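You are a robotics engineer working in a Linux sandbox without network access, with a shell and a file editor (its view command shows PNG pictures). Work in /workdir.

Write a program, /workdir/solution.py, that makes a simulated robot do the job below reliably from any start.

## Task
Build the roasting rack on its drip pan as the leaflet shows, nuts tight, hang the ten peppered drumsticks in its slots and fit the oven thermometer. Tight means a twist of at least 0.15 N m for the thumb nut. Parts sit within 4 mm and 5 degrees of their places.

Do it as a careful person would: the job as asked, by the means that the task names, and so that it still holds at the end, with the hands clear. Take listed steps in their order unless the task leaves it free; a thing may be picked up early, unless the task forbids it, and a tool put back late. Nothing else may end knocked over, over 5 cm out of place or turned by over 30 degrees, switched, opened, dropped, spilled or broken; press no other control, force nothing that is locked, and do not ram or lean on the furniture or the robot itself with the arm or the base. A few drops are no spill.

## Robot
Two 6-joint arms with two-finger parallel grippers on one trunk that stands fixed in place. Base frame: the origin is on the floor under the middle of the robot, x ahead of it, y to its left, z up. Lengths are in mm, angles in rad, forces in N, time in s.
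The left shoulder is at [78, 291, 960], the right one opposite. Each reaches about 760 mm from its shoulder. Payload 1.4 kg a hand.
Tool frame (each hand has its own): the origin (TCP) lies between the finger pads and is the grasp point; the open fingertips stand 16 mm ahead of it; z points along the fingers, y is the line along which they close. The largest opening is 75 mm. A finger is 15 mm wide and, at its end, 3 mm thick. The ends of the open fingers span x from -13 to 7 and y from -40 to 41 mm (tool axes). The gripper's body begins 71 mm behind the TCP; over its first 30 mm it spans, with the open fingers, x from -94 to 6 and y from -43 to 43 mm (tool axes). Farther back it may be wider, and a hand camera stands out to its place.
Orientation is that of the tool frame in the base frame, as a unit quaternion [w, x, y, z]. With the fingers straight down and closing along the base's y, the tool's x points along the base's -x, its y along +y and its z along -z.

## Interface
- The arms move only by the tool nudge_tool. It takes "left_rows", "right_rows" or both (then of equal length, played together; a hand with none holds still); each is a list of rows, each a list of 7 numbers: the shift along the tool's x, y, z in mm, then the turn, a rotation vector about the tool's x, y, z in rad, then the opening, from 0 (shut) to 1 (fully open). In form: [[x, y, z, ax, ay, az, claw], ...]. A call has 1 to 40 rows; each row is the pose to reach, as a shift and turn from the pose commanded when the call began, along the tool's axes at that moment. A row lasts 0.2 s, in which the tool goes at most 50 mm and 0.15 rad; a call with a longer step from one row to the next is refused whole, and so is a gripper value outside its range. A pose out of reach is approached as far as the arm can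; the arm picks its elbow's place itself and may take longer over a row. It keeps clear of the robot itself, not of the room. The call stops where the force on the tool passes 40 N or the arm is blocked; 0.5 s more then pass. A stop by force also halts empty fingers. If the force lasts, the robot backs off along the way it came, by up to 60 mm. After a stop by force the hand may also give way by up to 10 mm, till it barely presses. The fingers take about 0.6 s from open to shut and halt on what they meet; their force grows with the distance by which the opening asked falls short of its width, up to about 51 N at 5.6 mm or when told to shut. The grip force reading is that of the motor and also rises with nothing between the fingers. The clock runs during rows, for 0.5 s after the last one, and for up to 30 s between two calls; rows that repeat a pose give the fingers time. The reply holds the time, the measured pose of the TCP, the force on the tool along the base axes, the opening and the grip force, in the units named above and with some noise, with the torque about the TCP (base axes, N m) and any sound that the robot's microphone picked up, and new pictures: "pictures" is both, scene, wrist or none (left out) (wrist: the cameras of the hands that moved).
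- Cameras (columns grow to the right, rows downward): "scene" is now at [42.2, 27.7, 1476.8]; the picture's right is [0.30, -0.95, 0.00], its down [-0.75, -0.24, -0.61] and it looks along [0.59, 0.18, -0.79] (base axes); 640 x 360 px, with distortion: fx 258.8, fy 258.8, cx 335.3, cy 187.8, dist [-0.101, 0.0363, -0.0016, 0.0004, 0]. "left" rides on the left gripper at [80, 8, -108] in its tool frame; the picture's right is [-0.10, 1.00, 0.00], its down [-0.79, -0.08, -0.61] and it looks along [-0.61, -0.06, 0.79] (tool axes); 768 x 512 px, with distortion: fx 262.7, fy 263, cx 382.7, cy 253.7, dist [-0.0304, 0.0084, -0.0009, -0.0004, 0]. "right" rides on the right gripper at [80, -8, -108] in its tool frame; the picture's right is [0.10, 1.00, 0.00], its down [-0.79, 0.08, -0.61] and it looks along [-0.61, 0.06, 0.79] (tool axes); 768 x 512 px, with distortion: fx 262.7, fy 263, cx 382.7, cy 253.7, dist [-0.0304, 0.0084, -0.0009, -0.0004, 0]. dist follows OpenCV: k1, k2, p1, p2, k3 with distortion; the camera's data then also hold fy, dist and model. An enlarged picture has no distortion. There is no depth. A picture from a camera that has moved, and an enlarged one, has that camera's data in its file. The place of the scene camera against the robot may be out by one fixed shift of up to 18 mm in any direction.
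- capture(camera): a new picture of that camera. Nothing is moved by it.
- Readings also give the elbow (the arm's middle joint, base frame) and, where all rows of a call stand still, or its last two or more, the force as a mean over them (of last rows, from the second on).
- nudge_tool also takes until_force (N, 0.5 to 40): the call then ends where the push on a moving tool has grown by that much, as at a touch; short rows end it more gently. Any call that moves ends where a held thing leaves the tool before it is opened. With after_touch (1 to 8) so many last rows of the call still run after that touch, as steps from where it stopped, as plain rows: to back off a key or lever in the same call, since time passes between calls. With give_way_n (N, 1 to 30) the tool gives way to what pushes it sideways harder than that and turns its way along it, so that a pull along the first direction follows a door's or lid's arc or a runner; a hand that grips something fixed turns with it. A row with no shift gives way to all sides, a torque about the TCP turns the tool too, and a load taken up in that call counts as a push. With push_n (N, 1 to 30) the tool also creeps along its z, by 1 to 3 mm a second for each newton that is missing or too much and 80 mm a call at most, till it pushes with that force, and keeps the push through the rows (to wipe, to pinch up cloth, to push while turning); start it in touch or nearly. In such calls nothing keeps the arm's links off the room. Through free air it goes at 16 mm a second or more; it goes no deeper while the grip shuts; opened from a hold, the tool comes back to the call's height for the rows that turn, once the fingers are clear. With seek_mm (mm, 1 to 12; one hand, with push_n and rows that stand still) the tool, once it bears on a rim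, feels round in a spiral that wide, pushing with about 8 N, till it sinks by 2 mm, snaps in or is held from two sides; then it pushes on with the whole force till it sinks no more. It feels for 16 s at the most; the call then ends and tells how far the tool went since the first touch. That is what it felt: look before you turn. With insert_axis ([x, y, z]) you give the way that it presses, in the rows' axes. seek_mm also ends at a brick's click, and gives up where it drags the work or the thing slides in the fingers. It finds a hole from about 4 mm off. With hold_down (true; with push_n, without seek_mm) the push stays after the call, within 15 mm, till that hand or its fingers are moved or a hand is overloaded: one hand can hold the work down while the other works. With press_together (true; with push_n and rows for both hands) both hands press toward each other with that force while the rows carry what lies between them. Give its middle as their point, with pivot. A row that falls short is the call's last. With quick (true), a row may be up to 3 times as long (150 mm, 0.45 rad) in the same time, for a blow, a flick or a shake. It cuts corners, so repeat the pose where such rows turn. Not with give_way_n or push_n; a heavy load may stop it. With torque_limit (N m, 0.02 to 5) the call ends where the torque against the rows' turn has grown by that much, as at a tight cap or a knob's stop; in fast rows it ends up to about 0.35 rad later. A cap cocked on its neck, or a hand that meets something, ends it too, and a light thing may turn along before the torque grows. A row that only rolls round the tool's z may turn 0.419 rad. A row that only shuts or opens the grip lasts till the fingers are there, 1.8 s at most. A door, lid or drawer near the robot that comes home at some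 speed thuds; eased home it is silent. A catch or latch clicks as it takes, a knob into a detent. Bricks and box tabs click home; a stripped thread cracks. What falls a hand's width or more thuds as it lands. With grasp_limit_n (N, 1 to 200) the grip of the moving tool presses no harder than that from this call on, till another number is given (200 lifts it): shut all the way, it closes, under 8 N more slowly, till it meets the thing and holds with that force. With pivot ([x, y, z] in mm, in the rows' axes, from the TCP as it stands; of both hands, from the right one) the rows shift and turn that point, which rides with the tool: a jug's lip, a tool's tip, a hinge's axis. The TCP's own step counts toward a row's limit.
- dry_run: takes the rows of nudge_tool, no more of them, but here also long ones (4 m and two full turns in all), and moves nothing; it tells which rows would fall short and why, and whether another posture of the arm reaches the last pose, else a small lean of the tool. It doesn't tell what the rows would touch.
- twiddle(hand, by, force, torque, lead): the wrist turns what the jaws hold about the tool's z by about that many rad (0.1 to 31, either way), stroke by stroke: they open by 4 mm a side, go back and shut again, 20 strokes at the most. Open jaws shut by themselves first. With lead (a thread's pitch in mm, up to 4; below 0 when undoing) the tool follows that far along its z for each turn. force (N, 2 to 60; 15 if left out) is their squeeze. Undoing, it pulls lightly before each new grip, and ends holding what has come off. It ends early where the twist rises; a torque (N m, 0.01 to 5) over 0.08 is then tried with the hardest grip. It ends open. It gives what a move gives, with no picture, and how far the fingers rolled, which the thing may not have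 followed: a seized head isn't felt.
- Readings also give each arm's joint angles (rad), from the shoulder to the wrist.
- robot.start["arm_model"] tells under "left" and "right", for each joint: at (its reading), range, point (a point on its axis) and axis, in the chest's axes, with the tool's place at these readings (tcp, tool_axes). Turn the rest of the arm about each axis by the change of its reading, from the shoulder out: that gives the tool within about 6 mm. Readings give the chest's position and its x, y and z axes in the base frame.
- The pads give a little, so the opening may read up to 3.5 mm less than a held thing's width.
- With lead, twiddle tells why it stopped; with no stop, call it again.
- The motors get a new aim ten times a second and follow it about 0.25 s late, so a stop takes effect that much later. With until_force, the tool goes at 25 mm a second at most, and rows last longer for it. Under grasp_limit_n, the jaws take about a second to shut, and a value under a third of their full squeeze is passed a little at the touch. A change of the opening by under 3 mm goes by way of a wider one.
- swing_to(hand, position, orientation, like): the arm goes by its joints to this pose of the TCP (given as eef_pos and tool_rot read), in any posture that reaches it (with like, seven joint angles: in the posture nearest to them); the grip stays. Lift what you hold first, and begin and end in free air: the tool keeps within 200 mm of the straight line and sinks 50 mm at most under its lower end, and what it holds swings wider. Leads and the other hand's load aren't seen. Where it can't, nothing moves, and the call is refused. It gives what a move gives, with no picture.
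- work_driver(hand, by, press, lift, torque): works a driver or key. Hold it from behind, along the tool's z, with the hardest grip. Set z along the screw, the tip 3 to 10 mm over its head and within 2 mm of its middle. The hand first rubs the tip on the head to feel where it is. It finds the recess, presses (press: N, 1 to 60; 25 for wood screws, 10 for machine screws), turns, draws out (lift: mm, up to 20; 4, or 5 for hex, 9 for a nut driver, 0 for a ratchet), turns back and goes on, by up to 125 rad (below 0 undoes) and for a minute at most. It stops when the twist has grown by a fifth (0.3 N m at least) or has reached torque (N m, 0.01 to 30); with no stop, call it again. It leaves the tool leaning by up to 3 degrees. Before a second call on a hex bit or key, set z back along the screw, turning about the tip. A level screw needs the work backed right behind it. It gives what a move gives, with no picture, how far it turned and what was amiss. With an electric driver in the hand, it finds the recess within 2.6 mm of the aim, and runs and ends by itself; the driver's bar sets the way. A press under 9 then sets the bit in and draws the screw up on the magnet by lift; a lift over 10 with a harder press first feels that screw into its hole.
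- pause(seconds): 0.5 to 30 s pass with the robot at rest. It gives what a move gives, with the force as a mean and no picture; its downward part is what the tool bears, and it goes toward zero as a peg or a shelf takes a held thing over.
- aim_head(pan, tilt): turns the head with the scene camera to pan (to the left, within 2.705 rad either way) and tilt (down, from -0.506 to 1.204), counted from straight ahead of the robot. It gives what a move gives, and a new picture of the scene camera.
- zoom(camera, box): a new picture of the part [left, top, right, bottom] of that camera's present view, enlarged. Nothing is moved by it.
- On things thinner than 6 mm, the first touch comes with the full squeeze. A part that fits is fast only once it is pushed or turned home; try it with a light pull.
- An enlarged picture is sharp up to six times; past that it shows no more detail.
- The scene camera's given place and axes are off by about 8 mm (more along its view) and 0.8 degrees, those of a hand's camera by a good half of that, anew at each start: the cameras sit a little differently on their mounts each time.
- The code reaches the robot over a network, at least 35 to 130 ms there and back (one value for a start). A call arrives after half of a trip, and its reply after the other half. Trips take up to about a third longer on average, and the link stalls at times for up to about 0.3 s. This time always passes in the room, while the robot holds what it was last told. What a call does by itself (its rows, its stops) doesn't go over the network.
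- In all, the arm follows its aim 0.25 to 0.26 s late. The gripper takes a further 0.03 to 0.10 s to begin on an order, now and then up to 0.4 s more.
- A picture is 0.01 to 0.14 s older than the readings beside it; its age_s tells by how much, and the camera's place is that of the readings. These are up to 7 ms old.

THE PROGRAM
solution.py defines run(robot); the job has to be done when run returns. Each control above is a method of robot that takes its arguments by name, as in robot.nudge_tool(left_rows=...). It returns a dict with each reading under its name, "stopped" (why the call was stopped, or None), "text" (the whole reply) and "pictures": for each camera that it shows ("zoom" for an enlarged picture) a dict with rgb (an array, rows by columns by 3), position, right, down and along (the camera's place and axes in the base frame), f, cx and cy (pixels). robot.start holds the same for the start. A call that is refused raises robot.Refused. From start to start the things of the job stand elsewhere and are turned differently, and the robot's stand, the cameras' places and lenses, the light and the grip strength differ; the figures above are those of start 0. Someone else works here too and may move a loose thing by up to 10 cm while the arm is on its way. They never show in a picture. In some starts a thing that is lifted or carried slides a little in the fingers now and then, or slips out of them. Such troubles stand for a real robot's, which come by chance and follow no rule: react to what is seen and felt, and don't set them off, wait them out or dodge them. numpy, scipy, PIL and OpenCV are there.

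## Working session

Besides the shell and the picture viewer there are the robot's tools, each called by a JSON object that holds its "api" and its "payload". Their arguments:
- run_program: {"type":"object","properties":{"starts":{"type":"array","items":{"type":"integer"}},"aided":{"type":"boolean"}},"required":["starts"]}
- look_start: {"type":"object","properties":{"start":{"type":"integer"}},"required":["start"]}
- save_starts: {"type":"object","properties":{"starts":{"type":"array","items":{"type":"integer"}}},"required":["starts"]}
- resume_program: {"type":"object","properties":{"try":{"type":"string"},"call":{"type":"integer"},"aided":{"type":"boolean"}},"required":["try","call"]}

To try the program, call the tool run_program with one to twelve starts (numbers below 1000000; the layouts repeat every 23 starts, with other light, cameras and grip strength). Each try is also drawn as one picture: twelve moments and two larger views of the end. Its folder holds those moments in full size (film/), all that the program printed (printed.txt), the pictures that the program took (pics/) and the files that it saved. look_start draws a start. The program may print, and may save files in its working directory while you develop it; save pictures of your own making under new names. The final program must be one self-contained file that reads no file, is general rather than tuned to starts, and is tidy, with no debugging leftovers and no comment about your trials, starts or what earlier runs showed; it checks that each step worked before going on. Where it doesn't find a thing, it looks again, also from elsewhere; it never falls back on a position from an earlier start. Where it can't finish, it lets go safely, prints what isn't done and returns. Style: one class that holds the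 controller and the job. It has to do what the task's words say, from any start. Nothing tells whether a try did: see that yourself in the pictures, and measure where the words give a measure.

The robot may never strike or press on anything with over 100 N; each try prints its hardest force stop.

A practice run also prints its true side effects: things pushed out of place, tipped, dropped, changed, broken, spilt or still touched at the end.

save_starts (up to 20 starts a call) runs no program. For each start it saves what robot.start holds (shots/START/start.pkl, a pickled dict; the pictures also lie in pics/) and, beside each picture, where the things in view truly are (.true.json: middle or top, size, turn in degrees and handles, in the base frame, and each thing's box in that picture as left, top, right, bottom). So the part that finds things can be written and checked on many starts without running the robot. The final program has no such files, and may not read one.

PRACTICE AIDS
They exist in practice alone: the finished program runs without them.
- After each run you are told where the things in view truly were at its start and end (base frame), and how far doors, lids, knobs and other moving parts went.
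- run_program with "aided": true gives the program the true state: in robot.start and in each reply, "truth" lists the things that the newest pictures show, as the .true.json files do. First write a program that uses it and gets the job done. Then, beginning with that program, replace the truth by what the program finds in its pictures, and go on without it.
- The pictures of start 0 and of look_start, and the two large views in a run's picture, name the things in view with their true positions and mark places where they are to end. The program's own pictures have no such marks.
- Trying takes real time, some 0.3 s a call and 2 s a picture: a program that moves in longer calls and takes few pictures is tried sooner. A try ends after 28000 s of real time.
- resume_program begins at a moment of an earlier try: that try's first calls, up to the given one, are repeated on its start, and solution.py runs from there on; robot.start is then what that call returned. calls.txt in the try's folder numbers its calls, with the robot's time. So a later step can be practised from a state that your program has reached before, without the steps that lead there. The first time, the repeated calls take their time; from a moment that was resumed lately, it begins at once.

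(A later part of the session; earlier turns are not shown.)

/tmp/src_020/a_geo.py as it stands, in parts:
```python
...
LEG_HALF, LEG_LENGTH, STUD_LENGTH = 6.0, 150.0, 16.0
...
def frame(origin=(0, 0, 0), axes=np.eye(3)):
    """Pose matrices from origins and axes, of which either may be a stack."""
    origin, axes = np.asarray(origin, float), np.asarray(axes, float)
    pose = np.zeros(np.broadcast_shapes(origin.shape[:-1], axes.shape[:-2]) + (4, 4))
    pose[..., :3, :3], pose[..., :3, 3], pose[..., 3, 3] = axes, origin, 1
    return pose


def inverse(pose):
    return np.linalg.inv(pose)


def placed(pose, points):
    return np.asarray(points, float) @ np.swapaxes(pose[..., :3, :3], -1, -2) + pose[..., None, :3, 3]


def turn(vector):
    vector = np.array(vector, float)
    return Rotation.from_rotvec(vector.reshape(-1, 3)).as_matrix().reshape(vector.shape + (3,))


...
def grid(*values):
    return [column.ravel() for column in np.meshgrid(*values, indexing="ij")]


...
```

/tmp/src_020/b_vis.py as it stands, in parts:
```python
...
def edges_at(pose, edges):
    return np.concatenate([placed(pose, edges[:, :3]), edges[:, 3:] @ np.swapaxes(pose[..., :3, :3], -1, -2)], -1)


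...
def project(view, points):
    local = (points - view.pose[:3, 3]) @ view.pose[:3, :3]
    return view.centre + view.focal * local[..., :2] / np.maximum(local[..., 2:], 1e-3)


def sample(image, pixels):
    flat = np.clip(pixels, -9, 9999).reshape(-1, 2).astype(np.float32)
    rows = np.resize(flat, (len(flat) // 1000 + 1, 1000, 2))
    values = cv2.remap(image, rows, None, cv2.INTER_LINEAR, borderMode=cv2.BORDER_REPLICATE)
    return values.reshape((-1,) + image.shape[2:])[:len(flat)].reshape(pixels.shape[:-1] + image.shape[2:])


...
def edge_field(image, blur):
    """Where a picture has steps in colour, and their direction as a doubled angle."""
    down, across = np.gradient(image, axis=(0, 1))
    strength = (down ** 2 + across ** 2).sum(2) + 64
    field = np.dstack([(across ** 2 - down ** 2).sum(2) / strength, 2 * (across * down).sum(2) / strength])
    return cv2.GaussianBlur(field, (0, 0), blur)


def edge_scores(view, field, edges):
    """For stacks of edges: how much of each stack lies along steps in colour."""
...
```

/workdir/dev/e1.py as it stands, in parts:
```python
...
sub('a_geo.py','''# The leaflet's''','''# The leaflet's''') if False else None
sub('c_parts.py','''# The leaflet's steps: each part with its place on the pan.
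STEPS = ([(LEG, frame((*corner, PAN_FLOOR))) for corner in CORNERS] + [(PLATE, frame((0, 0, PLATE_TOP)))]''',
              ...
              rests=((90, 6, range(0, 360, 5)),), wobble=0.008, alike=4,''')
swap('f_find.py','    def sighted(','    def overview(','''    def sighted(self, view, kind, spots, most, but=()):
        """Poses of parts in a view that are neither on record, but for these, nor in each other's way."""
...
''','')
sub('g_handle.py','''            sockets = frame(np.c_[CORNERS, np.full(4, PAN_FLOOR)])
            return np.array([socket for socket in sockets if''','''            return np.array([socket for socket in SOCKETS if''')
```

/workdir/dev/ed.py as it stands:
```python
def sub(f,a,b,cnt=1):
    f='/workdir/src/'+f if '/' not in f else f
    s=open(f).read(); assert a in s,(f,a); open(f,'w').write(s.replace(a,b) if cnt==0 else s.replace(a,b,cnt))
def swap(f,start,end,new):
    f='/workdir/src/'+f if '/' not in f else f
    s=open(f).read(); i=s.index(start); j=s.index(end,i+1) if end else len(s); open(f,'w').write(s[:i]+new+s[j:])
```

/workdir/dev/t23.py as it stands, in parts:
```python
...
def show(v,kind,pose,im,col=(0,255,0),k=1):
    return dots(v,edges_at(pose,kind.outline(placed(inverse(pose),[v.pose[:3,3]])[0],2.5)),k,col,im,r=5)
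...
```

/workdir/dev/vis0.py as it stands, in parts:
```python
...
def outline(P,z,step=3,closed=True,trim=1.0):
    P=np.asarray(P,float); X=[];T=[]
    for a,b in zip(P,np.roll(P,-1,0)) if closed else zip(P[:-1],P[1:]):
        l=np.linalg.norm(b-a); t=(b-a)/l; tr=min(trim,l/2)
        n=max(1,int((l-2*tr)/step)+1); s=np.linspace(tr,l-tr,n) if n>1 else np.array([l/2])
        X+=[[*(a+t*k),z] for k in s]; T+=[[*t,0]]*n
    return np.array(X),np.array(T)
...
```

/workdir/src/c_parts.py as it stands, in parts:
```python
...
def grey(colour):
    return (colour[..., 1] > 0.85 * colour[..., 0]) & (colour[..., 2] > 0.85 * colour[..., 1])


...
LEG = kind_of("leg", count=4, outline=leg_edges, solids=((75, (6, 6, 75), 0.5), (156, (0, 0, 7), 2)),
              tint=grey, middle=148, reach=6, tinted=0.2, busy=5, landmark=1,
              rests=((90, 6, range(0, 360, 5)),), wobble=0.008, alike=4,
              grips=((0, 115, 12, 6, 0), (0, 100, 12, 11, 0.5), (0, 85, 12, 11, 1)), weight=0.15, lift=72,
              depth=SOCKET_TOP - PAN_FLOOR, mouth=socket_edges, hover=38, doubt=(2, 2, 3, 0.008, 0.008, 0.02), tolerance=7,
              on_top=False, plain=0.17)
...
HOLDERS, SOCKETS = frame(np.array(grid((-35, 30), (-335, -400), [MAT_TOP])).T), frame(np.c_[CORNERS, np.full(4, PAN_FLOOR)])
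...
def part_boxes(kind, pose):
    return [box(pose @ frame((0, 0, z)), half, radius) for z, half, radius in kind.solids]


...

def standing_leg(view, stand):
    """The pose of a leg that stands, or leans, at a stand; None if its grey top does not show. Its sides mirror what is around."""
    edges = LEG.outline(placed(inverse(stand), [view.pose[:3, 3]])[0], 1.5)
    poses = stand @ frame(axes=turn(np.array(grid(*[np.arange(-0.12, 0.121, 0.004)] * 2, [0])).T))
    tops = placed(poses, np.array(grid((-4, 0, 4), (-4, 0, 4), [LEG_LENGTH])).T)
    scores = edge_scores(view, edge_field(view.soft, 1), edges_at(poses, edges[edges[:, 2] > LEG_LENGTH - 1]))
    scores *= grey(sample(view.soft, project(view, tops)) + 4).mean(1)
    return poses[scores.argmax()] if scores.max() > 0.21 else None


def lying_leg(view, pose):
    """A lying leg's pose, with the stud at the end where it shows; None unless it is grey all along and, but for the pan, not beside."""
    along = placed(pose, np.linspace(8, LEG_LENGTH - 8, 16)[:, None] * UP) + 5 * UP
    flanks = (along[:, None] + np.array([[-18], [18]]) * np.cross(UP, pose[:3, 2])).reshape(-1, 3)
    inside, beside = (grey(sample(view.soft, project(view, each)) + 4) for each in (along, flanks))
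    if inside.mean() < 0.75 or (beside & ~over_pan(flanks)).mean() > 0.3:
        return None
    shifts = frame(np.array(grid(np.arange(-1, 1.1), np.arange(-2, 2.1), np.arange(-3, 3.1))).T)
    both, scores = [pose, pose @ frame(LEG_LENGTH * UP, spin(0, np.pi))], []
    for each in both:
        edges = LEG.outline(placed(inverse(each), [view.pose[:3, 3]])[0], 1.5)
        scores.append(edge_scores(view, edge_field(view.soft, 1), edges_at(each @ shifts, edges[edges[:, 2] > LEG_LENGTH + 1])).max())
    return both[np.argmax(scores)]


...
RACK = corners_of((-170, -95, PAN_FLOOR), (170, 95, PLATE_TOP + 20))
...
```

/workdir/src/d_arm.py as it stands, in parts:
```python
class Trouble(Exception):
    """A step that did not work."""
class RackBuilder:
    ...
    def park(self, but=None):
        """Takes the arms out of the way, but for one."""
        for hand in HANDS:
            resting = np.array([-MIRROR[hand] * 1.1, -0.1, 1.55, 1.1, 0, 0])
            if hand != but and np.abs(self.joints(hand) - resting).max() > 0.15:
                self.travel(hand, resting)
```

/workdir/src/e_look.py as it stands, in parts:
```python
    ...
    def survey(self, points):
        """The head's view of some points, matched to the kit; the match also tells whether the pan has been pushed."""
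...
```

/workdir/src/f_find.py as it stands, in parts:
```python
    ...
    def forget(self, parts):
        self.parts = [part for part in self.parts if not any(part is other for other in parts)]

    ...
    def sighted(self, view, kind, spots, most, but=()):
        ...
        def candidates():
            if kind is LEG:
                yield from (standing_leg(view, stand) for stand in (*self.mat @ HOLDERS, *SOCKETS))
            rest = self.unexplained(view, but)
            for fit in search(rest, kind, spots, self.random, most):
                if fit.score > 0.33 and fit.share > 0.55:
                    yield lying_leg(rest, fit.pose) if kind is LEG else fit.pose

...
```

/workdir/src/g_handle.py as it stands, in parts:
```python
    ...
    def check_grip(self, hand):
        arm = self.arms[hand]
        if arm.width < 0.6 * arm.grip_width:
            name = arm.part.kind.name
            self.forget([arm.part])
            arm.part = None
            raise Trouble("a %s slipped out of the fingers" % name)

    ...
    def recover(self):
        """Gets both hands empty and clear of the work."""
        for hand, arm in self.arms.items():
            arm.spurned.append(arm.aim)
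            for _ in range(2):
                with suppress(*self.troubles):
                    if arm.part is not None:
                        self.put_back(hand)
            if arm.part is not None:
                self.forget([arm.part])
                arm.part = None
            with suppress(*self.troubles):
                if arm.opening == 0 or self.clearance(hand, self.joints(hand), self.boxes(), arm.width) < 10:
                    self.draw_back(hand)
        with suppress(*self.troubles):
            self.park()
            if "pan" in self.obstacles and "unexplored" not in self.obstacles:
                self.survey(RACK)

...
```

```bash
cd /workdir/dev; cat > e2.py <<'E'
from ed import *
swap('c_parts.py','def standing_leg(','def lying_leg(','''def standing_leg(view, stand, play):
    """The pose of a leg at a stand, in which it can lean by so much; None if it does not show. Only its top is grey: its sides mirror."""
    edges = LEG.outline(placed(inverse(stand), [view.pose[:3, 3]])[0], 1.5)
    poses = stand @ frame(axes=turn(np.array(grid(*[np.arange(-play, play + 0.001, 0.004)] * 2, [0])).T))
    tops = placed(poses, np.array(grid((-4, 0, 4), (-4, 0, 4), [LEG_LENGTH])).T)
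    poses = poses[grey(sample(view.soft, project(view, tops)) + 4).mean(1) > 0.75]
    on_top, field = edges[:, 2] > LEG_LENGTH - 1, edge_field(view.soft, 1)
    scores = sum(edge_scores(view, field, edges_at(poses, edges[some])) for some in (on_top, ~on_top & (edges[:, 2] > 35)))
    return poses[scores.argmax()] if scores.max(initial=0) > 0.5 else None


''')
sub('f_find.py','''                yield from (standing_leg(view, stand) for stand in (*self.mat @ HOLDERS, *SOCKETS))
''','''                yield from (standing_leg(view, holder, 0.18) for holder in self.mat @ HOLDERS)
                yield from (standing_leg(view, socket, 0.02) for socket in SOCKETS)
''')
sub('g_handle.py','''            name = arm.part.kind.name
            self.forget([arm.part])
            arm.part = None
            raise Trouble("a %s slipped out of the fingers" % name)''','''            kind = arm.part.kind
            self.forget([arm.part])
            arm.part, self.obstacles["fallen back"] = None, part_boxes(kind, arm.source)
            raise Trouble("a %s slipped out of the fingers" % kind.name)''')
sub('g_handle.py','''        with suppress(*self.troubles):
            self.park()
            if "pan" in self.obstacles and "unexplored" not in self.obstacles:
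                self.survey(RACK)
''','''        with suppress(*self.troubles):
            self.park()
            if "pan" in self.obstacles and "unexplored" not in self.obstacles:
                self.survey(RACK)
        self.obstacles.pop("fallen back", None)
''')
E
python e2.py; cd /workdir; grep -E "STEP|strokes|  run|test|RECOVER|!|PAN|fitted nut" runs/020_start63/log.txt | sed -n 5,45p | cut -c1-420
```

```text
[174 312s] STEP plate [  0.   0. 907.]
[226 386s] STEP nut [143.  45. 907.]
[278 514s]   fitted nut scene 0.48 [142.3  46.  913.6] off [-0.7  1.   0.3] [-0. -0. -0.] TRUE []
[278 514s]   strokes left lean 50 from 5 span 63
[287 534s]   test idle T9 l0 a1 w42 | T11 l0 a2 w42 | T9 l-0 a1 w42
[369 814s]   run 913.3>906.6 T14 l0 a1 w23 | T12 l0 a0 w22 | T14 l0 a0 w23 | T15 l-0 a1 w23 | T12 l0 a1 w22 | T13 l-0 a1 w23 | T13 l0 a1 w22 | T12 l0 a1 w22 | T12 l-0 a1 w23 | T12 l0 a1 w22 | T13 l-0 a1 w22 | T6 l0 a0 w23 | T14 l-0 a0 w22 | T10 l0 a1 w22 | T16 l0 a1 w23 | T9 l0 a0 w22 | T15 l0 a0 w22 | T11 l0 a1 w23 | T11 l-0 a1 w23 | T18 l-0 a1 w22 | T12 l0 a1 w23 | T8 l0 a1 w22 | T19 l0 a1 w22 | T15 l0 a1 w23 | T12
[373 822s]   test 0.47 T56 l2 a1 w23
[378 830s]   fitted nut scene 0.48 [143.2  45.5 906.8] off [ 0.2  0.5 -0.2] [ 0. -0. -0.] TRUE []
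[378 830s] STEP nut [143. -45. 907.]
[445 947s] PAN [-0.9 -1.7] -0.70 total [-0.9 -1.7] -0.70
[472 995s]   fitted nut scene 0.46 [143.3 -44.1 914. ] off [0.3 0.9 0.7] [-0. -0.  0.] TRUE []
[472 995s]   strokes right lean 50 from 60 span 66
[481 1016s]   test idle T8 l-0 a1 w42 | T14 l0 a1 w42 | T11 l0 a0 w42
[558 1246s]   ! nudge_tool ['stopped in row 8 (right hand): the held thing left the tool; the commanded pose is now the measured one']
[558 1246s]   run 913.3>906.8 T20 l1 a6 w22 | T13 l1 a4 w24 | T17 l1 a4 w22 | T17 l1 a4 w24 | T16 l0 a3 w22 | T12 l0 a4 w24 | T14 l0 a3 w22 | T14 l1 a4 w23 | T7 l1 a3 w22 | T15 l0 a2 w22 | T19 l0 a3 w24 | T15 l1 a4 w22 | T2 l0 a3 w23 | T19 l1 a3 w22 | T12 l0 a3 w23 | T17 l1 a3 w23 | T10 l0 a1 w22 | T18 l0 a2 w23 | T13 l1 a0 w22 | T15 l1 a2 w23 | T15 l0 a1 w22 | T12 l1 a2 w23 | T14 l1 a2 w22 | T18 l0 a2 w23 | T15 l1 a
[558 1246s] RECOVER <run_path>.Trouble: the fingers miss a nut ['insist', 'fit_with_checkpoints', 'fit', 'fit', 'tighten', 'run_down', 'run_down', 'check_nut_grip']
[564 1257s] PAN [-0.6 -0.2] -0.76 total [-1.5 -1.9] -1.45
[564 1257s] STEP nut [143. -45. 907.]
[564 1257s]   strokes right lean 50 from 61 span 66
[572 1274s]   test idle T8 l0 a1 w42 | T12 l0 a2 w42 | T12 l0 a2 w42
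[574 1280s]   run 906.8>906.6 T23 l1 a1 w23 BACK T-10 l-0 a1 w42
[578 1288s]   test 0.4 T48 l2 a2 w22
[583 1296s]   fitted nut scene 0.45 [143.6 -44.6 907.3] off [0.6 0.4 0.3] [ 0. -0.  0.] TRUE []
[583 1296s] STEP nut [-143.   45.  907.]
[589 1307s]   ! nudge_tool ["right hand out of reach, approached as far as the arm can: row 4 (row 4: the arm would meet the robot's body; short by 10.0 mm and 0.0 rad)"]
[589 1307s] RECOVER <run_path>.Trouble: the right arm was stopped: it cannot get there ['insist', 'fit_with_checkpoints', 'fit', 'fit', 'push_in', 'bring', 'pick_up', 'pick_up', 'slide', 'follow', 'send']
[593 1312s] STEP nut [-143.   45.  907.]
[628 1369s]   fitted nut scene 0.52 [-142.3   47.9  914.8] off [0.7 2.9 1.5] [-0.  0.  0.] TRUE []
[628 1369s]   strokes left lean 0 from 56 span 185
[636 1386s]   test idle T6 l0 a1 w42 | T0 l0 a3 w42 | T6 l0 a1 w42
[692 1517s]   run 913.3>906.2 T9 l-0 a1 w22 | T10 l0 a1 w22 | T5 l0 a1 w22 | T10 l0 a1 w22 | T9 l1 a2 w22 | T10 l0 a2 w22 | T9 l1 a2 w22 | T7 l0 a2 w22 | T8 l1 a3 w22 | T9 l0 a4 w22 | T7 l1 a4 w22 | T26 l2 a2 w22 | T17 l1 a2 w22 | T18 l1 a2 w22 BACK T-7 l-0 a1 w42 | T-4 l-0 a2 w42
[696 1524s]   test 0.32 T38 l3 a2 w22
[701 1531s]   fitted nut scene 0.51 [-142.6   44.7  907.4] off [ 0.4 -0.3  0.4] [ 0. -0. -0.] TRUE []
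[701 1531s] STEP nut [-143.  -45.  907.]
[720 1584s] RECOVER <run_path>.Trouble: no nut is within reach ['insist', 'fit_with_checkpoints', 'fit', 'fit', 'push_in', 'bring', 'next_move', 'clearing_move']
[723 1589s] STEP nut [-143.  -45.  907.]
[779 1656s]   fitted nut scene 0.52 [-142.4  -43.9  913.5] off [0.6 1.1 0.2] [-0. -0. -0.] TRUE []
[779 1656s]   strokes right lean 0 from 141 span 186
[788 1677s]   test idle T4 l0 a2 w42 | T11 l0 a0 w42 | T7 l0 a1 w42
[844 1801s]   run 913.3>906.2 T11 l0 a1 w22 | T7 l0 a2 w22 | T11 l0 a3 w22 | T12 l0 a2 w22 | T8 l0 a3 w22 | T15 l0 a3 w22 | T7 l1 a2 w22 | T13 l0 a2 w22 | T1 l0 a2 w22 | T8 l0 a2 w22 | T13 l0 a2 w22 | T32 l1 a2 w22 | T2 l-0 a2 w22 | T4 l-0 a4 w22 BACK T-6 l0 a1 w42 | T-11 l-0 a1 w42
[848 1809s]   test 0.31 T35 l2 a2 w22
```

```bash
cd /workdir; for s in 46 50 51 53 55 62 63 64 77 88; do echo "== $s"; grep -E "strokes|held thing|miss a nut|not come tight|PAN" runs/020_start$s/log.txt | awk '/STEP drum/{exit} {print}' | cut -c1-110 | head -24; done
```

```text
== 46
[270 499s]   strokes left lean 40 from 40 span 108
[380 799s]   strokes left lean 40 from 20 span 84
[515 1152s]   strokes left lean 0 from 66 span 186
[691 1511s]   strokes left lean 0 from 51 span 186
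[1099 2296s] PAN [-2.9  7.8] -2.62 total [-2.9  7.8] -2.62
== 50
[302 542s]   strokes left lean 40 from 29 span 96
[432 889s]   strokes right lean 50 from 68 span 72
[565 1232s]   strokes left lean 0 from 56 span 186
[622 1360s]   ! nudge_tool ['stopped in row 9 (left hand): the held thing left the tool; the commanded pose is
[622 1360s] RECOVER <run_path>.Trouble: the fingers miss a nut ['insist', 'fit_with_checkpoints', 'fit', 'fit'
[628 1370s]   strokes left lean 0 from 56 span 185
[637 1391s]   ! nudge_tool ['stopped in row 9 (left hand): the held thing left the tool; the commanded pose is
[637 1391s] RECOVER <run_path>.Trouble: the fingers miss a nut ['insist', 'fit_with_checkpoints', 'fit', 'fit'
[643 1400s]   strokes left lean 0 from 56 span 186
[652 1421s]   ! nudge_tool ['stopped in row 9 (left hand): the held thing left the tool; the commanded pose is
[652 1421s] RECOVER <run_path>.Trouble: the fingers miss a nut ['insist', 'fit_with_checkpoints', 'fit', 'fit'
[658 1431s]   strokes left lean 0 from 56 span 185
== 51
[427 732s] PAN [ 0.5 38.3] 2.38 total [ 0.5 38.3] 2.38
[430 739s] PAN [ 1.9 -0.7] -0.56 total [ 2.4 37.7] 1.82
[432 741s] PAN [-0.1 -5.9] -0.58 total [ 2.5 31.8] 1.25
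[455 768s] PAN [ 1.  -1.6] -0.05 total [ 3.5 30.3] 1.20
[481 814s] PAN [ 1.5 -7.8] -0.38 total [ 5.1 22.4] 0.82
[484 819s] PAN [-4.9 -8.4] -0.61 total [ 0.3 14. ] 0.22
[488 827s] PAN [  0.1 -12.5] -0.48 total [0.5 1.5] -0.26
[627 1055s]   strokes left lean 50 from 6 span 63
[654 1125s] RECOVER <run_path>.Trouble: the fingers miss a nut ['insist', 'fit_with_checkpoints', 'fit', 'fit'
[659 1134s]   strokes left lean 50 from 6 span 63
[671 1161s] RECOVER <run_path>.Trouble: the fingers miss a nut ['insist', 'fit_with_checkpoints', 'fit', 'fit'
[676 1170s]   strokes left lean 50 from 6 span 63
[688 1196s] RECOVER <run_path>.Trouble: the fingers miss a nut ['insist', 'fit_with_checkpoints', 'fit', 'fit'
[693 1205s]   strokes left lean 50 from 6 span 63
[705 1231s] RECOVER <run_path>.Trouble: the fingers miss a nut ['insist', 'fit_with_checkpoints', 'fit', 'fit'
[710 1240s]   strokes left lean 50 from 6 span 63
[722 1266s] RECOVER <run_path>.Trouble: the fingers miss a nut ['insist', 'fit_with_checkpoints', 'fit', 'fit'
[727 1275s]   strokes left lean 50 from 6 span 63
[738 1299s] RECOVER <run_path>.Trouble: the fingers miss a nut ['insist', 'fit_with_checkpoints', 'fit', 'fit'
[743 1308s]   strokes left lean 50 from 6 span 63
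[755 1334s] RECOVER <run_path>.Trouble: the fingers miss a nut ['insist', 'fit_with_checkpoints', 'fit', 'fit'
[760 1343s]   strokes left lean 50 from 6 span 63
[772 1370s] RECOVER <run_path>.Trouble: the fingers miss a nut ['insist', 'fit_with_checkpoints', 'fit', 'fit'
== 53
[256 460s]   strokes left lean 40 from 57 span 144
[339 706s]   strokes left lean 40 from 36 span 119
[424 945s]   strokes left lean 0 from 60 span 186
[745 1567s]   strokes left lean 0 from 45 span 186
[1059 2162s] PAN [-1.3 -0.5] -0.52 total [-1.3 -0.5] -0.52
[1071 2182s] PAN [-0.2  6.2] -1.57 total [-1.4  5.7] -2.09
[1201 2369s] PAN [-1.7 -0.6] -0.26 total [-3.1  5.2] -2.35
[1246 2432s] PAN [-1.4  1.5] 0.09 total [-4.4  6.8] -2.26
== 55
[356 681s]   strokes left lean 50 from 5 span 63
[499 1102s]   strokes right lean 50 from 47 span 42
[672 1542s]   strokes left lean 0 from 55 span 186
[792 1799s]   strokes left lean 10 from 45 span 186
== 62
[285 541s]   strokes left lean 50 from -1 span 48
[449 1008s]   strokes right lean 50 from 58 span 63
[574 1331s]   strokes left lean 10 from 49 span 186
[674 1556s]   strokes right lean 0 from 131 span 186
[737 1699s]   ! nudge_tool ['stopped in row 1 (right hand): the held thing left the tool; the commanded pose i
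[737 1699s] RECOVER <run_path>.Trouble: the fingers miss a nut ['insist', 'fit_with_checkpoints', 'fit', 'fit'
[743 1709s]   strokes right lean 0 from 131 span 186
[753 1732s]   ! nudge_tool ['stopped in row 9 (right hand): the held thing left the tool; the commanded pose i
[753 1732s] RECOVER <run_path>.Trouble: the fingers miss a nut ['insist', 'fit_with_checkpoints', 'fit', 'fit'
[759 1741s]   strokes right lean 0 from 131 span 186
== 63
[278 514s]   strokes left lean 50 from 5 span 63
[445 947s] PAN [-0.9 -1.7] -0.70 total [-0.9 -1.7] -0.70
[472 995s]   strokes right lean 50 from 60 span 66
[558 1246s]   ! nudge_tool ['stopped in row 8 (right hand): the held thing left the tool; the commanded pose i
[558 1246s] RECOVER <run_path>.Trouble: the fingers miss a nut ['insist', 'fit_with_checkpoints', 'fit', 'fit'
[564 1257s] PAN [-0.6 -0.2] -0.76 total [-1.5 -1.9] -1.45
[564 1257s]   strokes right lean 50 from 61 span 66
[628 1369s]   strokes left lean 0 from 56 span 185
[779 1656s]   strokes right lean 0 from 141 span 186
== 64
[7 13s] PAN [-0.5 -1.8] 0.24 total [-0.5 -1.8] 0.24
[281 506s]   strokes left lean 40 from 51 span 144
[389 797s]   strokes left lean 40 from 27 span 114
[476 1055s]   strokes left lean 0 from 49 span 186
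[533 1183s]   ! nudge_tool ['stopped in row 9 (left hand): the held thing left the tool; the commanded pose is
[533 1183s] RECOVER <run_path>.Trouble: the fingers miss a nut ['insist', 'fit_with_checkpoints', 'fit', 'fit'
[539 1194s]   strokes left lean 0 from 49 span 186
[620 1342s]   strokes right lean 10 from 153 span 186
[678 1495s]   ! nudge_tool ['stopped in row 13 (right hand): the held thing left the tool; the commanded pose 
[678 1495s] RECOVER <run_path>.Trouble: the fingers miss a nut ['insist', 'fit_with_checkpoints', 'fit', 'fit'
[684 1505s]   strokes left lean 10 from 37 span 186
== 77
[350 524s]   strokes left lean 50 from 4 span 69
[525 951s]   strokes right lean 59 from 61 span 42
[706 1403s]   strokes left lean 0 from 52 span 186
[763 1528s]   ! nudge_tool ['stopped in row 9 (left hand): the held thing left the tool; the commanded pose is
[763 1528s] RECOVER <run_path>.Trouble: the fingers miss a nut ['insist', 'fit_with_checkpoints', 'fit', 'fit'
[769 1538s]   strokes left lean 0 from 52 span 186
[779 1560s]   ! nudge_tool ['stopped in row 3 (left hand): the held thing left the tool; the commanded pose is
[779 1560s] RECOVER <run_path>.Trouble: the fingers miss a nut ['insist', 'fit_with_checkpoints', 'fit', 'fit'
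[786 1572s]   strokes left lean 0 from 52 span 185
[796 1594s]   ! nudge_tool ['stopped in row 3 (left hand): the held thing left the tool; the commanded pose is
[796 1594s] RECOVER <run_path>.Trouble: the fingers miss a nut ['insist', 'fit_with_checkpoints', 'fit', 'fit'
[803 1606s]   strokes left lean 0 from 52 span 186
[905 1784s]   strokes left lean 10 from 43 span 186
== 88
[290 551s]   strokes left lean 50 from -4 span 41
[467 1022s]   strokes right lean 50 from 55 span 60
[623 1421s]   strokes left lean 10 from 50 span 186
[725 1660s]   strokes right lean 0 from 132 span 186
[800 1836s]   strokes right lean 0 from 132 span 186
[868 1975s] PAN [ 1.9 -3.8] -1.38 total [ 1.9 -3.8] -1.38
[1247 2588s] PAN [-3.  -1.9] -0.25 total [-1.1 -5.6] -1.63
```

```bash
cd /workdir; python - <<'E'
import glob,re
for f in sorted(glob.glob('runs/020_*/log.txt')+glob.glob('runs/018_*/log.txt')):
    L=open(f).read().split('\n'); span=''
    for i,l in enumerate(L):
        if 'strokes' in l: span=l.split('strokes')[1]
        if '  run ' in l:
            a=l.split('  run ')[1].split(' BACK')[0]; h,*r=a.split(' ',1); st=r[0].split(' | ') if r else []
            st=[re.sub(r' l-?\d+| w\d+','',s).replace(' ','/') for s in st]
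            flag='SLIP' if 'held thing' in L[i-1] else ''
            nxt=L[i+1].split('] ')[1][:12] if '] ' in L[i+1] else ''
            if '020_' in f or flag: print(f[5:16],span[:28].ljust(28),h,len(st),' '.join(st[-7:]),flag,nxt)
E
```

```text
018_start22  left lean 29 from 50 span 1 41 16 T11/a1 T12/a3 T12/a2 T9/a3 T3/a2 T13/a2 T15/a4 SLIP RECOVER <run
018_start22  left lean 29 from 50 span 1 41 1  SLIP RECOVER <run
018_start22  left lean 29 from 50 span 1 41 3 T23/a8 T17/a3 T22/a6 SLIP RECOVER <run
018_start22  left lean 29 from 50 span 1 41 1  SLIP RECOVER <run
018_start22  left lean 29 from 50 span 1 41 1  SLIP RECOVER <run
018_start22  left lean 29 from 50 span 1 41 3 T24/a5 T22/a4 T20/a5 SLIP RECOVER <run
018_start22  left lean 29 from 50 span 1 41 3 T19/a1 T16/a1 T28/a2 SLIP RECOVER <run
018_start48  left lean 40 from 49 span 1 41 18 T10/a3 T11/a4 T2/a2 T10/a2 T14/a1 T5/a2 T22/a2 SLIP RECOVER <run
018_start48  left lean 40 from 49 span 1 41 2 T23/a1 T17/a1 SLIP RECOVER <run
018_start48  left lean 40 from 49 span 1 41 4 T30/a5 T22/a3 T21/a3 T26/a1 SLIP RECOVER <run
018_start48  left lean 40 from 49 span 1 41 3 T27/a2 T21/a2 T24/a1 SLIP RECOVER <run
018_start48  left lean 40 from 49 span 1 41 2 T19/a2 T23/a1 SLIP RECOVER <run
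018_start48  left lean 40 from 49 span 1 41 8 T22/a2 T27/a1 T25/a1 T26/a3 T24/a1 T30/a2 T22/a1 SLIP RECOVER <run
018_start48  left lean 40 from 49 span 1 41 1 T23/a2 SLIP RECOVER <run
018_start48  left lean 40 from 49 span 1 41 3 T24/a2 T24/a3 T24/a1 SLIP RECOVER <run
018_start52  right lean 10 from 156 span 41 12 T1/a5 T12/a3 T8/a4 T9/a4 T8/a4 T7/a4 T19/a4 SLIP RECOVER <run
018_start54  left lean 0 from 52 span 18 41 12 T14/a7 T9/a7 T12/a7 T12/a6 T9/a6 T3/a6 T27/a3 SLIP RECOVER <run
020_start46  left lean 40 from 40 span 1 913.3>906.7 23 T0/a1 T15/a2 T10/a2 T12/a3 T21/a4 T22/a1 T20/a2    test 0.31 
020_start46  left lean 40 from 20 span 8 913.3>906.7 30 T12/a1 T13/a0 T19/a3 T7/a0 T9/a1 T5/a1 T10/a2    settle 2 [
020_start46  left lean 0 from 66 span 18 913.3>906.2 14 T13/a1 T14/a2 T10/a1 T11/a2 T30/a3 T8/a1 T10/a9    settle 2 [
020_start46  left lean 0 from 51 span 18 913.3>906.2 14 T11/a2 T11/a2 T12/a2 T11/a2 T19/a1 T18/a2 T12/a2    test 0.45 
020_start50  left lean 40 from 29 span 9 913.3>906.7 26 T13/a5 T14/a4 T13/a4 T15/a3 T21/a4 T18/a4 T18/a4    settle 2 [
020_start50  right lean 50 from 68 span  913.3>906.6 36 T11/a2 T10/a5 T27/a5 T20/a2 T22/a3 T23/a1 T24/a1    settle 2 [
020_start50  left lean 0 from 56 span 18 913.3>907.3 12 T11/a4 T10/a4 T12/a4 T11/a4 T10/a4 T9/a5 T28/a4 SLIP RECOVER <run
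020_start50  left lean 0 from 56 span 18 907.3>907.3 1  SLIP RECOVER <run
020_start50  left lean 0 from 56 span 18 907.3>907.3 1  SLIP RECOVER <run
020_start50  left lean 0 from 56 span 18 907.3>906.2 2 T15/a9 T4/a7    settle 2 [
020_start51  left lean 50 from 6 span 63 913.3>912.0 9 T10/a2 T10/a2 T12/a2 T8/a2 T9/a3 T11/a2 T13/a2  RECOVER <run
020_start51  left lean 50 from 6 span 63 912.0>912.0 1 T11/a1  RECOVER <run
020_start51  left lean 50 from 6 span 63 912.0>912.0 1 T11/a2  RECOVER <run
020_start51  left lean 50 from 6 span 63 912.0>912.0 1 T16/a2  RECOVER <run
020_start51  left lean 50 from 6 span 63 912.0>912.0 1 T8/a1  RECOVER <run
020_start51  left lean 50 from 6 span 63 912.0>912.0 1 T19/a1  RECOVER <run
020_start51  left lean 50 from 6 span 63 912.0>912.0 1 T13/a0  RECOVER <run
020_start51  left lean 50 from 6 span 63 912.0>912.0 1 T12/a1  RECOVER <run
020_start53  left lean 40 from 57 span 1 913.3>906.3 18 T7/a2 T8/a2 T13/a1 T8/a1 T24/a2 T21/a3 T20/a1    settle 2 [
020_start53  left lean 40 from 36 span 1 913.3>906.6 21 T8/a1 T9/a0 T12/a1 T4/a1 T18/a4 T23/a3 T17/a2    test 0.42 
020_start53  left lean 0 from 60 span 18 913.3>906.2 14 T13/a4 T9/a3 T14/a1 T17/a2 T33/a1 T24/a2 T21/a2    settle 2 [
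020_start53  left lean 0 from 45 span 18 913.3>906.2 14 T13/a1 T6/a2 T11/a2 T10/a2 T26/a4 T24/a1 T16/a2    settle 2 [
020_start55  left lean 50 from 5 span 63 913.3>906.6 41 T12/a0 T24/a1 T28/a3 T27/a1 T26/a1 T28/a2 T28/a1    settle 2 [
020_start55  right lean 50 from 47 span  913.3>906.6 64 T22/a0 T19/a2 T20/a1 T22/a1 T23/a1 T15/a1 T20/a2    settle 2 [
020_start55  left lean 0 from 55 span 18 913.3>906.2 14 T12/a2 T11/a2 T11/a2 T10/a2 T18/a2 T23/a2 T24/a2    settle 2 [
020_start55  left lean 10 from 45 span 1 913.3>906.2 14 T10/a2 T11/a1 T10/a3 T12/a2 T17/a3 T12/a2 T12/a2    test 0.29 
020_start62  left lean 50 from -1 span 4 913.3>906.7 55 T8/a1 T17/a2 T16/a1 T18/a1 T14/a1 T15/a1 T20/a1    settle 2 [
020_start62  right lean 50 from 58 span  913.3>906.6 41 T9/a3 T15/a3 T19/a3 T20/a3 T17/a3 T20/a3 T25/a3    test 0.51 
020_start62  left lean 10 from 49 span 1 913.3>906.2 14 T3/a1 T11/a1 T11/a1 T6/a0 T11/a1 T11/a1 T10/a2    test 0.27 
020_start62  right lean 0 from 131 span  913.3>906.7 13 T8/a2 T9/a2 T10/a2 T5/a3 T13/a1 T20/a1 T10/a2 SLIP RECOVER <run
020_start62  right lean 0 from 131 span  906.7>906.7 1  SLIP RECOVER <run
020_start62  right lean 0 from 131 span  906.7>906.2 1 T9/a1    test 0.39 
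020_start63  left lean 50 from 5 span 63 913.3>906.6 41 T14/a1 T18/a1 T16/a0 T15/a1 T15/a5 T16/a0 T19/a1    test 0.47 
020_start63  right lean 50 from 60 span  913.3>906.8 38 T6/a2 T16/a2 T27/a2 T21/a2 T26/a2 T26/a1 T27/a1 SLIP RECOVER <run
020_start63  right lean 50 from 61 span  906.8>906.6 1 T23/a1    test 0.4 T
020_start63  left lean 0 from 56 span 18 913.3>906.2 14 T7/a2 T8/a3 T9/a4 T7/a4 T26/a2 T17/a2 T18/a2    test 0.32 
020_start63  right lean 0 from 141 span  913.3>906.2 14 T13/a2 T1/a2 T8/a2 T13/a2 T32/a2 T2/a2 T4/a4    test 0.31 
020_start64  left lean 40 from 51 span 1 913.3>906.3 18 T8/a3 T10/a2 T7/a2 T7/a2 T16/a4 T11/a2 T6/a2    settle 2 [
020_start64  left lean 40 from 27 span 1 913.3>906.6 22 T14/a1 T14/a1 T14/a1 T9/a1 T18/a2 T22/a1 T17/a1    test 0.33 
020_start64  left lean 0 from 49 span 18 913.3>907.3 12 T10/a1 T12/a3 T12/a2 T12/a1 T13/a0 T10/a1 T13/a2 SLIP RECOVER <run
020_start64  left lean 0 from 49 span 18 907.3>906.2 2 T17/a0 T14/a1    settle 2 [
020_start64  right lean 10 from 153 span 913.3>907.3 12 T11/a7 T3/a7 T8/a5 T9/a6 T8/a5 T6/a5 T7/a5 SLIP RECOVER <run
020_start64  left lean 10 from 37 span 1 907.3>906.2 2 T18/a2 T22/a2    test 0.33 
020_start77  left lean 50 from 4 span 69 913.3>906.7 37 T14/a2 T19/a1 T17/a2 T23/a1 T25/a2 T23/a1 T26/a2    settle 2 [
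020_start77  right lean 59 from 61 span  913.3>906.6 64 T32/a5 T39/a6 T24/a2 T23/a6 T24/a2 T23/a2 T22/a2    test 0.25 
020_start77  left lean 0 from 52 span 18 913.3>907.3 12 T12/a6 T12/a5 T9/a5 T9/a5 T10/a5 T8/a5 T12/a4 SLIP RECOVER <run
020_start77  left lean 0 from 52 span 18 907.3>907.3 1  SLIP RECOVER <run
020_start77  left lean 0 from 52 span 18 907.3>907.3 1  SLIP RECOVER <run
020_start77  left lean 0 from 52 span 18 907.3>906.2 2 T24/a2 T23/a2    test 0.33 
020_start77  left lean 10 from 43 span 1 913.3>906.2 14 T6/a2 T4/a2 T7/a3 T10/a3 T24/a3 T10/a2 T6/a2    test 0.28 
020_start88  left lean 50 from -4 span 4 913.3>906.6 64 T18/a0 T16/a1 T18/a1 T18/a1 T12/a2 T13/a1 T16/a1    test 0.35 
020_start88  right lean 50 from 55 span  913.3>906.7 43 T26/a2 T24/a1 T23/a2 T20/a2 T20/a2 T24/a2 T24/a2    test 0.27 
020_start88  left lean 10 from 50 span 1 913.3>906.2 14 T7/a1 T8/a1 T10/a2 T8/a2 T11/a2 T16/a0 T11/a1    settle 2 [
020_start88  right lean 0 from 132 span  913.3>906.2 14 T11/a3 T7/a3 T6/a4 T11/a4 T18/a3 T10/a1 T14/a0    ! nudge_to
020_start88  right lean 0 from 132 span  906.2>906.2 1     settle 2 [
```

```bash
cd /workdir; awk -F'[][ ]' '$2>=590 && $2<=672' runs/020_start51/log.txt | cut -c1-330; awk -F'[][ ]' '$2>=780 && $2<=815' runs/020_start88/log.txt | cut -c1-330
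```

```text
[592 1005s]   look left UNMATCHED
[593 1005s]   close True [-117.1 -292.8  765.1] t0 y164
[597 1014s]   picked True left [-117.7 -285.6  807.4] F [-2.8  4.5 -3. ] w 21.2
[601 1020s]   look left UNMATCHED
[602 1020s]   hold 51 0.86 [-0.7 -0.3 -0.4] [ 0.1 -0.5 -0.1] w 21.2 tilt 0.2
[605 1022s]   mouth 598 0.80 [0. 0. 0.]
[609 1032s]   settle 3 [-0.3 -0.5 -2.8]
[610 1034s]   plumb 11>-0 aim [143.  45.] from [-0.3 -0.5  7.9] to [-0.8 -0.8 -1. ] F [16. -3.  3.]
[611 1035s]   plumb -0>-6 aim [143.  45.] from [-0.8 -0.8 -1. ] to [-1.6 -0.7 -5. ] F [ 8. -1.  1.]
[614 1036s]   look left UNMATCHED
[615 1036s]   hold 51 0.85 [-0.1 -0.1 -0. ] [ 0.  0. -0.] w 21.2 tilt 0.1
[622 1048s]   fitted nut scene 0.05 [145.9  47.1 923.4] off [ 2.9  2.1 10.1] [ 0. -0. -0.] TRUE []
[623 1054s]   aim_hand [143.  45. 923.] left
[626 1055s]   look left UNMATCHED
[627 1055s]   fitted nut left 0.54 [140.8  44.2 906.9] off [-2.2 -0.8 -6.4] [-0. -0.  0.] TRUE []
[627 1055s]   strokes left lean 50 from 6 span 63
[631 1060s]   look left UNMATCHED
[637 1072s]   test idle T14 l0 a0 w42 | T19 l0 a1 w42 | T6 l0 a2 w42
[654 1125s]   run 913.3>912.0 T10 l0 a1 w23 | T11 l0 a2 w22 | T10 l0 a2 w23 | T10 l-0 a2 w22 | T12 l0 a2 w23 | T8 l0 a2 w22 | T9 l0 a3 w23 | T11 l0 a2 w22 | T13 l-0 a2 w0 BACK T-18 l-0 a1 w42 | T-13 l0 a2 w42
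[654 1125s] RECOVER <run_path>.Trouble: the fingers miss a nut ['insist', 'fit_with_checkpoints', 'fit', 'fit', 'tighten', 'run_down', 'run_down', 'check_nut_grip']
[659 1134s] STEP nut [143.  45. 907.]
[659 1134s]   strokes left lean 50 from 6 span 63
[663 1141s]   look left UNMATCHED
[666 1149s]   settle 2 [-0.3  0.2  1.1]
[670 1156s]   test idle T16 l-0 a1 w42 | T6 l-0 a3 w42 | T6 l-0 a3 w42
[671 1161s]   run 912.0>912.0 T11 l0 a1 w0 BACK 
[671 1161s] RECOVER <run_path>.Trouble: the fingers miss a nut ['insist', 'fit_with_checkpoints', 'fit', 'fit', 'tighten', 'run_down', 'run_down', 'check_nut_grip']
[790 1818s]   run 913.3>906.2 T-1 l-0 a4 w22 | T13 l-0 a3 w22 | T12 l-0 a3 w22 | T12 l0 a5 w22 | T13 l-0 a4 w22 | T9 l-0 a3 w22 | T10 l0 a3 w22 | T11 l0 a3 w22 | T7 l0 a3 w22 | T6 l-0 a4 w22 | T11 l0 a4 w22 | T18 l1 a3 w22 | T10 l0 a1 w22 | T14 l1 a0 w23 BACK T-6 l-0 a1 w42 | T-7 l0 a1 w42
[794 1826s]   ! nudge_tool ["right hand out of reach, approached as far as the arm can: row 1 (row 1: the arm can't take that pose from this posture; short by 0.0 mm and 0.07 rad)"]
[794 1826s] RECOVER <run_path>.Trouble: the right arm was stopped: it cannot get there ['insist', 'fit_with_checkpoints', 'fit', 'fit', 'tighten', 'test_stroke', 'test_stroke', 'go_round', 'go_round', 'follow', 'send']
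[800 1836s] STEP nut [-143.  -45.  907.]
[800 1836s]   strokes right lean 0 from 132 span 186
[803 1845s]   look right 126 0.84 [ 0.1 -0.3 -0.1] [-0.1 -0.  -0. ]
[809 1857s]   test idle T6 l-0 a1 w42 | T12 l0 a1 w42 | T9 l0 a1 w42
[809 1857s]   run 906.2>906.2  BACK 
[811 1862s]   settle 2 [-0.1  0.1  0. ]
[815 1870s]   test 0.28 T27 l2 a4 w21 | T40 l3 a6 w22
```

```bash
cd /workdir; grep -E "stock nut|STEP|PICK|picked|RECOVER|close|PAN|hand found|!" runs/020_start50/log.txt | awk -F'[][ ]' '$2>=220' | cut -c1-250 | head -60
```

```text
[249 442s] STEP nut [143.  45. 907.]
[257 443s] stock nut [ 197.7 -351.5  749.7] t0 y162 [ 145.4 -418.7  762.3] t57 y165 [-194.1  -85.6  749.7] t1 y131 [ -31.8 -466.9  750.2] t1 y168
[257 443s] PICK right nut [ -31.8 -466.9  750.2] t1 y168 at 10.0 d9 h-50 l0 r0 -> [-120. -330.  750.] t0 h14 l0 r0
[262 470s]   close True [ -36.  -465.8  753.6] t0 y90
[266 479s]   picked True right [ -36.3 -464.9  799.9] F [ 0.3 -1.3 -2.7] w 22.1
[272 489s] PICK left nut [-120.  -330.   759.8] t0 y0 at 10.0 d9 h-59 l40 r0 -> [143.  45. 913.] t0 h-15 l40 r0
[278 503s]   close True [-117.7 -329.9  766.1] t0 y30
[283 514s]   picked True left [-121.6 -322.1  805.8] F [-3.8  7.2 -3.2] w 21.8
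[373 769s] STEP nut [143. -45. 907.]
[373 769s] PICK right nut [ 197.7 -351.5  749.7] t0 y162 at 10.0 d9 h22 l30 r0 -> [-120. -330.  750.] t0 h29 l29 r0
[378 785s]   close True [ 194.5 -351.5  748. ] t1 y37
[383 797s]   picked True right [ 185.8 -350.9  788.3] F [-0.2  0.1 -2.9] w 22.5
[389 807s] PICK left nut [-120.  -330.   759.8] t0 y0 at 10.0 d9 h-59 l40 r0 -> [143. -45. 913.] t0 h-30 l40 r0
[395 821s]   close True [-118.5 -329.9  766.1] t0 y31
[401 836s]   picked True left [-121.3 -323.6  809.3] F [-0.1  0.2 -3.2] w 22.5
[524 1167s] STEP nut [-143.   45.  907.]
[524 1167s] PICK right nut [ 145.4 -418.7  762.3] t57 y165 at 10.0 d9 h-23 l26 r12 -> [-143.   45.  913.] t0 h-59 l-30 r0
[529 1174s]   close True [ 136.9 -414.6  759.3] t0 y23
[529 1174s]   picked False right [ 132.6 -416.8  818.8] F [-4.9  0.3  0.8] w 39.9
[529 1174s] PICK right nut [ 136.9 -414.6  759.3] t0 y23 at 10.0 d9 h-39 l19 r0 -> [-143.   45.  913.] t0 h59 l20 r0
[534 1180s]   close True [ 138.1 -414.6  758.8] t0 y84
[538 1189s]   picked True right [ 135.8 -414.1  805.2] F [ 2.2  0.8 -2.7] w 21.4
[622 1360s]   ! nudge_tool ['stopped in row 9 (left hand): the held thing left the tool; the commanded pose is now the measured one']
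[622 1360s] RECOVER <run_path>.Trouble: the fingers miss a nut ['insist', 'fit_with_checkpoints', 'fit', 'fit', 'tighten', 'run_down', 'run_down', 'check_nut_grip']
[628 1370s] STEP nut [-143.   45.  907.]
[637 1391s]   ! nudge_tool ['stopped in row 9 (left hand): the held thing left the tool; the commanded pose is now the measured one']
[637 1391s] RECOVER <run_path>.Trouble: the fingers miss a nut ['insist', 'fit_with_checkpoints', 'fit', 'fit', 'tighten', 'run_down', 'run_down', 'check_nut_grip']
[643 1400s] STEP nut [-143.   45.  907.]
[652 1421s]   ! nudge_tool ['stopped in row 9 (left hand): the held thing left the tool; the commanded pose is now the measured one']
[652 1421s] RECOVER <run_path>.Trouble: the fingers miss a nut ['insist', 'fit_with_checkpoints', 'fit', 'fit', 'tighten', 'run_down', 'run_down', 'check_nut_grip']
[658 1431s] STEP nut [-143.   45.  907.]
[684 1485s] STEP nut [-143.  -45.  907.]
[684 1485s] PICK right nut [-194.1  -85.6  749.7] t1 y131 at 10.0 d14 h115 l-10 r0 -> [-143.  -45.  913.] t0 h-59 l-9 r0
[684 1485s] RECOVER <run_path>.Trouble: no free way for the right arm ['insist', 'fit_with_checkpoints', 'fit', 'fit', 'push_in', 'bring', 'pick_up', 'pick_up', 'travel', 'route', 'route']
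[686 1492s] STEP nut [-143.  -45.  907.]
[686 1492s] PICK right nut [-194.1  -85.6  749.7] t1 y131 at 10.0 d14 h115 l-10 r0 -> [-143.  -45.  913.] t0 h-59 l-9 r0
[686 1492s] RECOVER <run_path>.Trouble: no free way for the right arm ['insist', 'fit_with_checkpoints', 'fit', 'fit', 'push_in', 'bring', 'pick_up', 'pick_up', 'travel', 'route', 'route']
[688 1499s] STEP nut [-143.  -45.  907.]
[688 1499s] PICK right nut [-194.1  -85.6  749.7] t1 y131 at 10.0 d14 h115 l-10 r0 -> [-143.  -45.  913.] t0 h-59 l-9 r0
[688 1499s] RECOVER <run_path>.Trouble: no free way for the right arm ['insist', 'fit_with_checkpoints', 'fit', 'fit', 'push_in', 'bring', 'pick_up', 'pick_up', 'travel', 'route', 'route']
[690 1508s] STEP nut [-143.  -45.  907.]
[690 1508s] PICK right nut [-194.1  -85.6  749.7] t1 y131 at 10.0 d14 h115 l-10 r0 -> [-143.  -45.  913.] t0 h-59 l-9 r0
[690 1508s] RECOVER <run_path>.Trouble: no free way for the right arm ['insist', 'fit_with_checkpoints', 'fit', 'fit', 'push_in', 'bring', 'pick_up', 'pick_up', 'travel', 'route', 'route']
[692 1514s] STEP nut [-143.  -45.  907.]
[692 1514s] PICK right nut [-194.1  -85.6  749.7] t1 y131 at 10.0 d14 h115 l-10 r0 -> [-143.  -45.  913.] t0 h-59 l-9 r0
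[692 1514s] RECOVER <run_path>.Trouble: no free way for the right arm ['insist', 'fit_with_checkpoints', 'fit', 'fit', 'push_in', 'bring', 'pick_up', 'pick_up', 'travel', 'route', 'route']
[694 1522s] STEP nut [-143.  -45.  907.]
[694 1522s] PICK right nut [-194.1  -85.6  749.7] t1 y131 at 10.0 d14 h115 l-10 r0 -> [-143.  -45.  913.] t0 h-59 l-9 r0
[694 1522s] RECOVER <run_path>.Trouble: no free way for the right arm ['insist', 'fit_with_checkpoints', 'fit', 'fit', 'push_in', 'bring', 'pick_up', 'pick_up', 'travel', 'route', 'route']
[696 1532s] STEP nut [-143.  -45.  907.]
[696 1532s] PICK right nut [-194.1  -85.6  749.7] t1 y131 at 10.0 d14 h115 l-10 r0 -> [-143.  -45.  913.] t0 h-59 l-9 r0
[696 1532s] RECOVER <run_path>.Trouble: no free way for the right arm ['insist', 'fit_with_checkpoints', 'fit', 'fit', 'push_in', 'bring', 'pick_up', 'pick_up', 'travel', 'route', 'route']
[698 1544s] STEP nut [-143.  -45.  907.]
[698 1544s] PICK right nut [-194.1  -85.6  749.7] t1 y131 at 10.0 d14 h115 l-10 r0 -> [-143.  -45.  913.] t0 h-59 l-9 r0
[700 1556s]   ! nudge_tool ["right hand out of reach, approached as far as the arm can: row 4 (row 4: the arm would meet the robot's body; short by 12.0 mm and 0.07 rad)"]
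[700 1556s] RECOVER <run_path>.Trouble: the right arm was stopped: it cannot get there ['insist', 'fit_with_checkpoints', 'fit', 'fit', 'push_in', 'bring', 'pick_up', 'pick_up', 'travel', 'follow', 'send']
[702 1558s]   ! nudge_tool ["right hand out of reach, approached as far as the arm can: row 1 (row 1: the arm would meet the robot's body; short by 4.0 mm and 0.017 rad)"]
```

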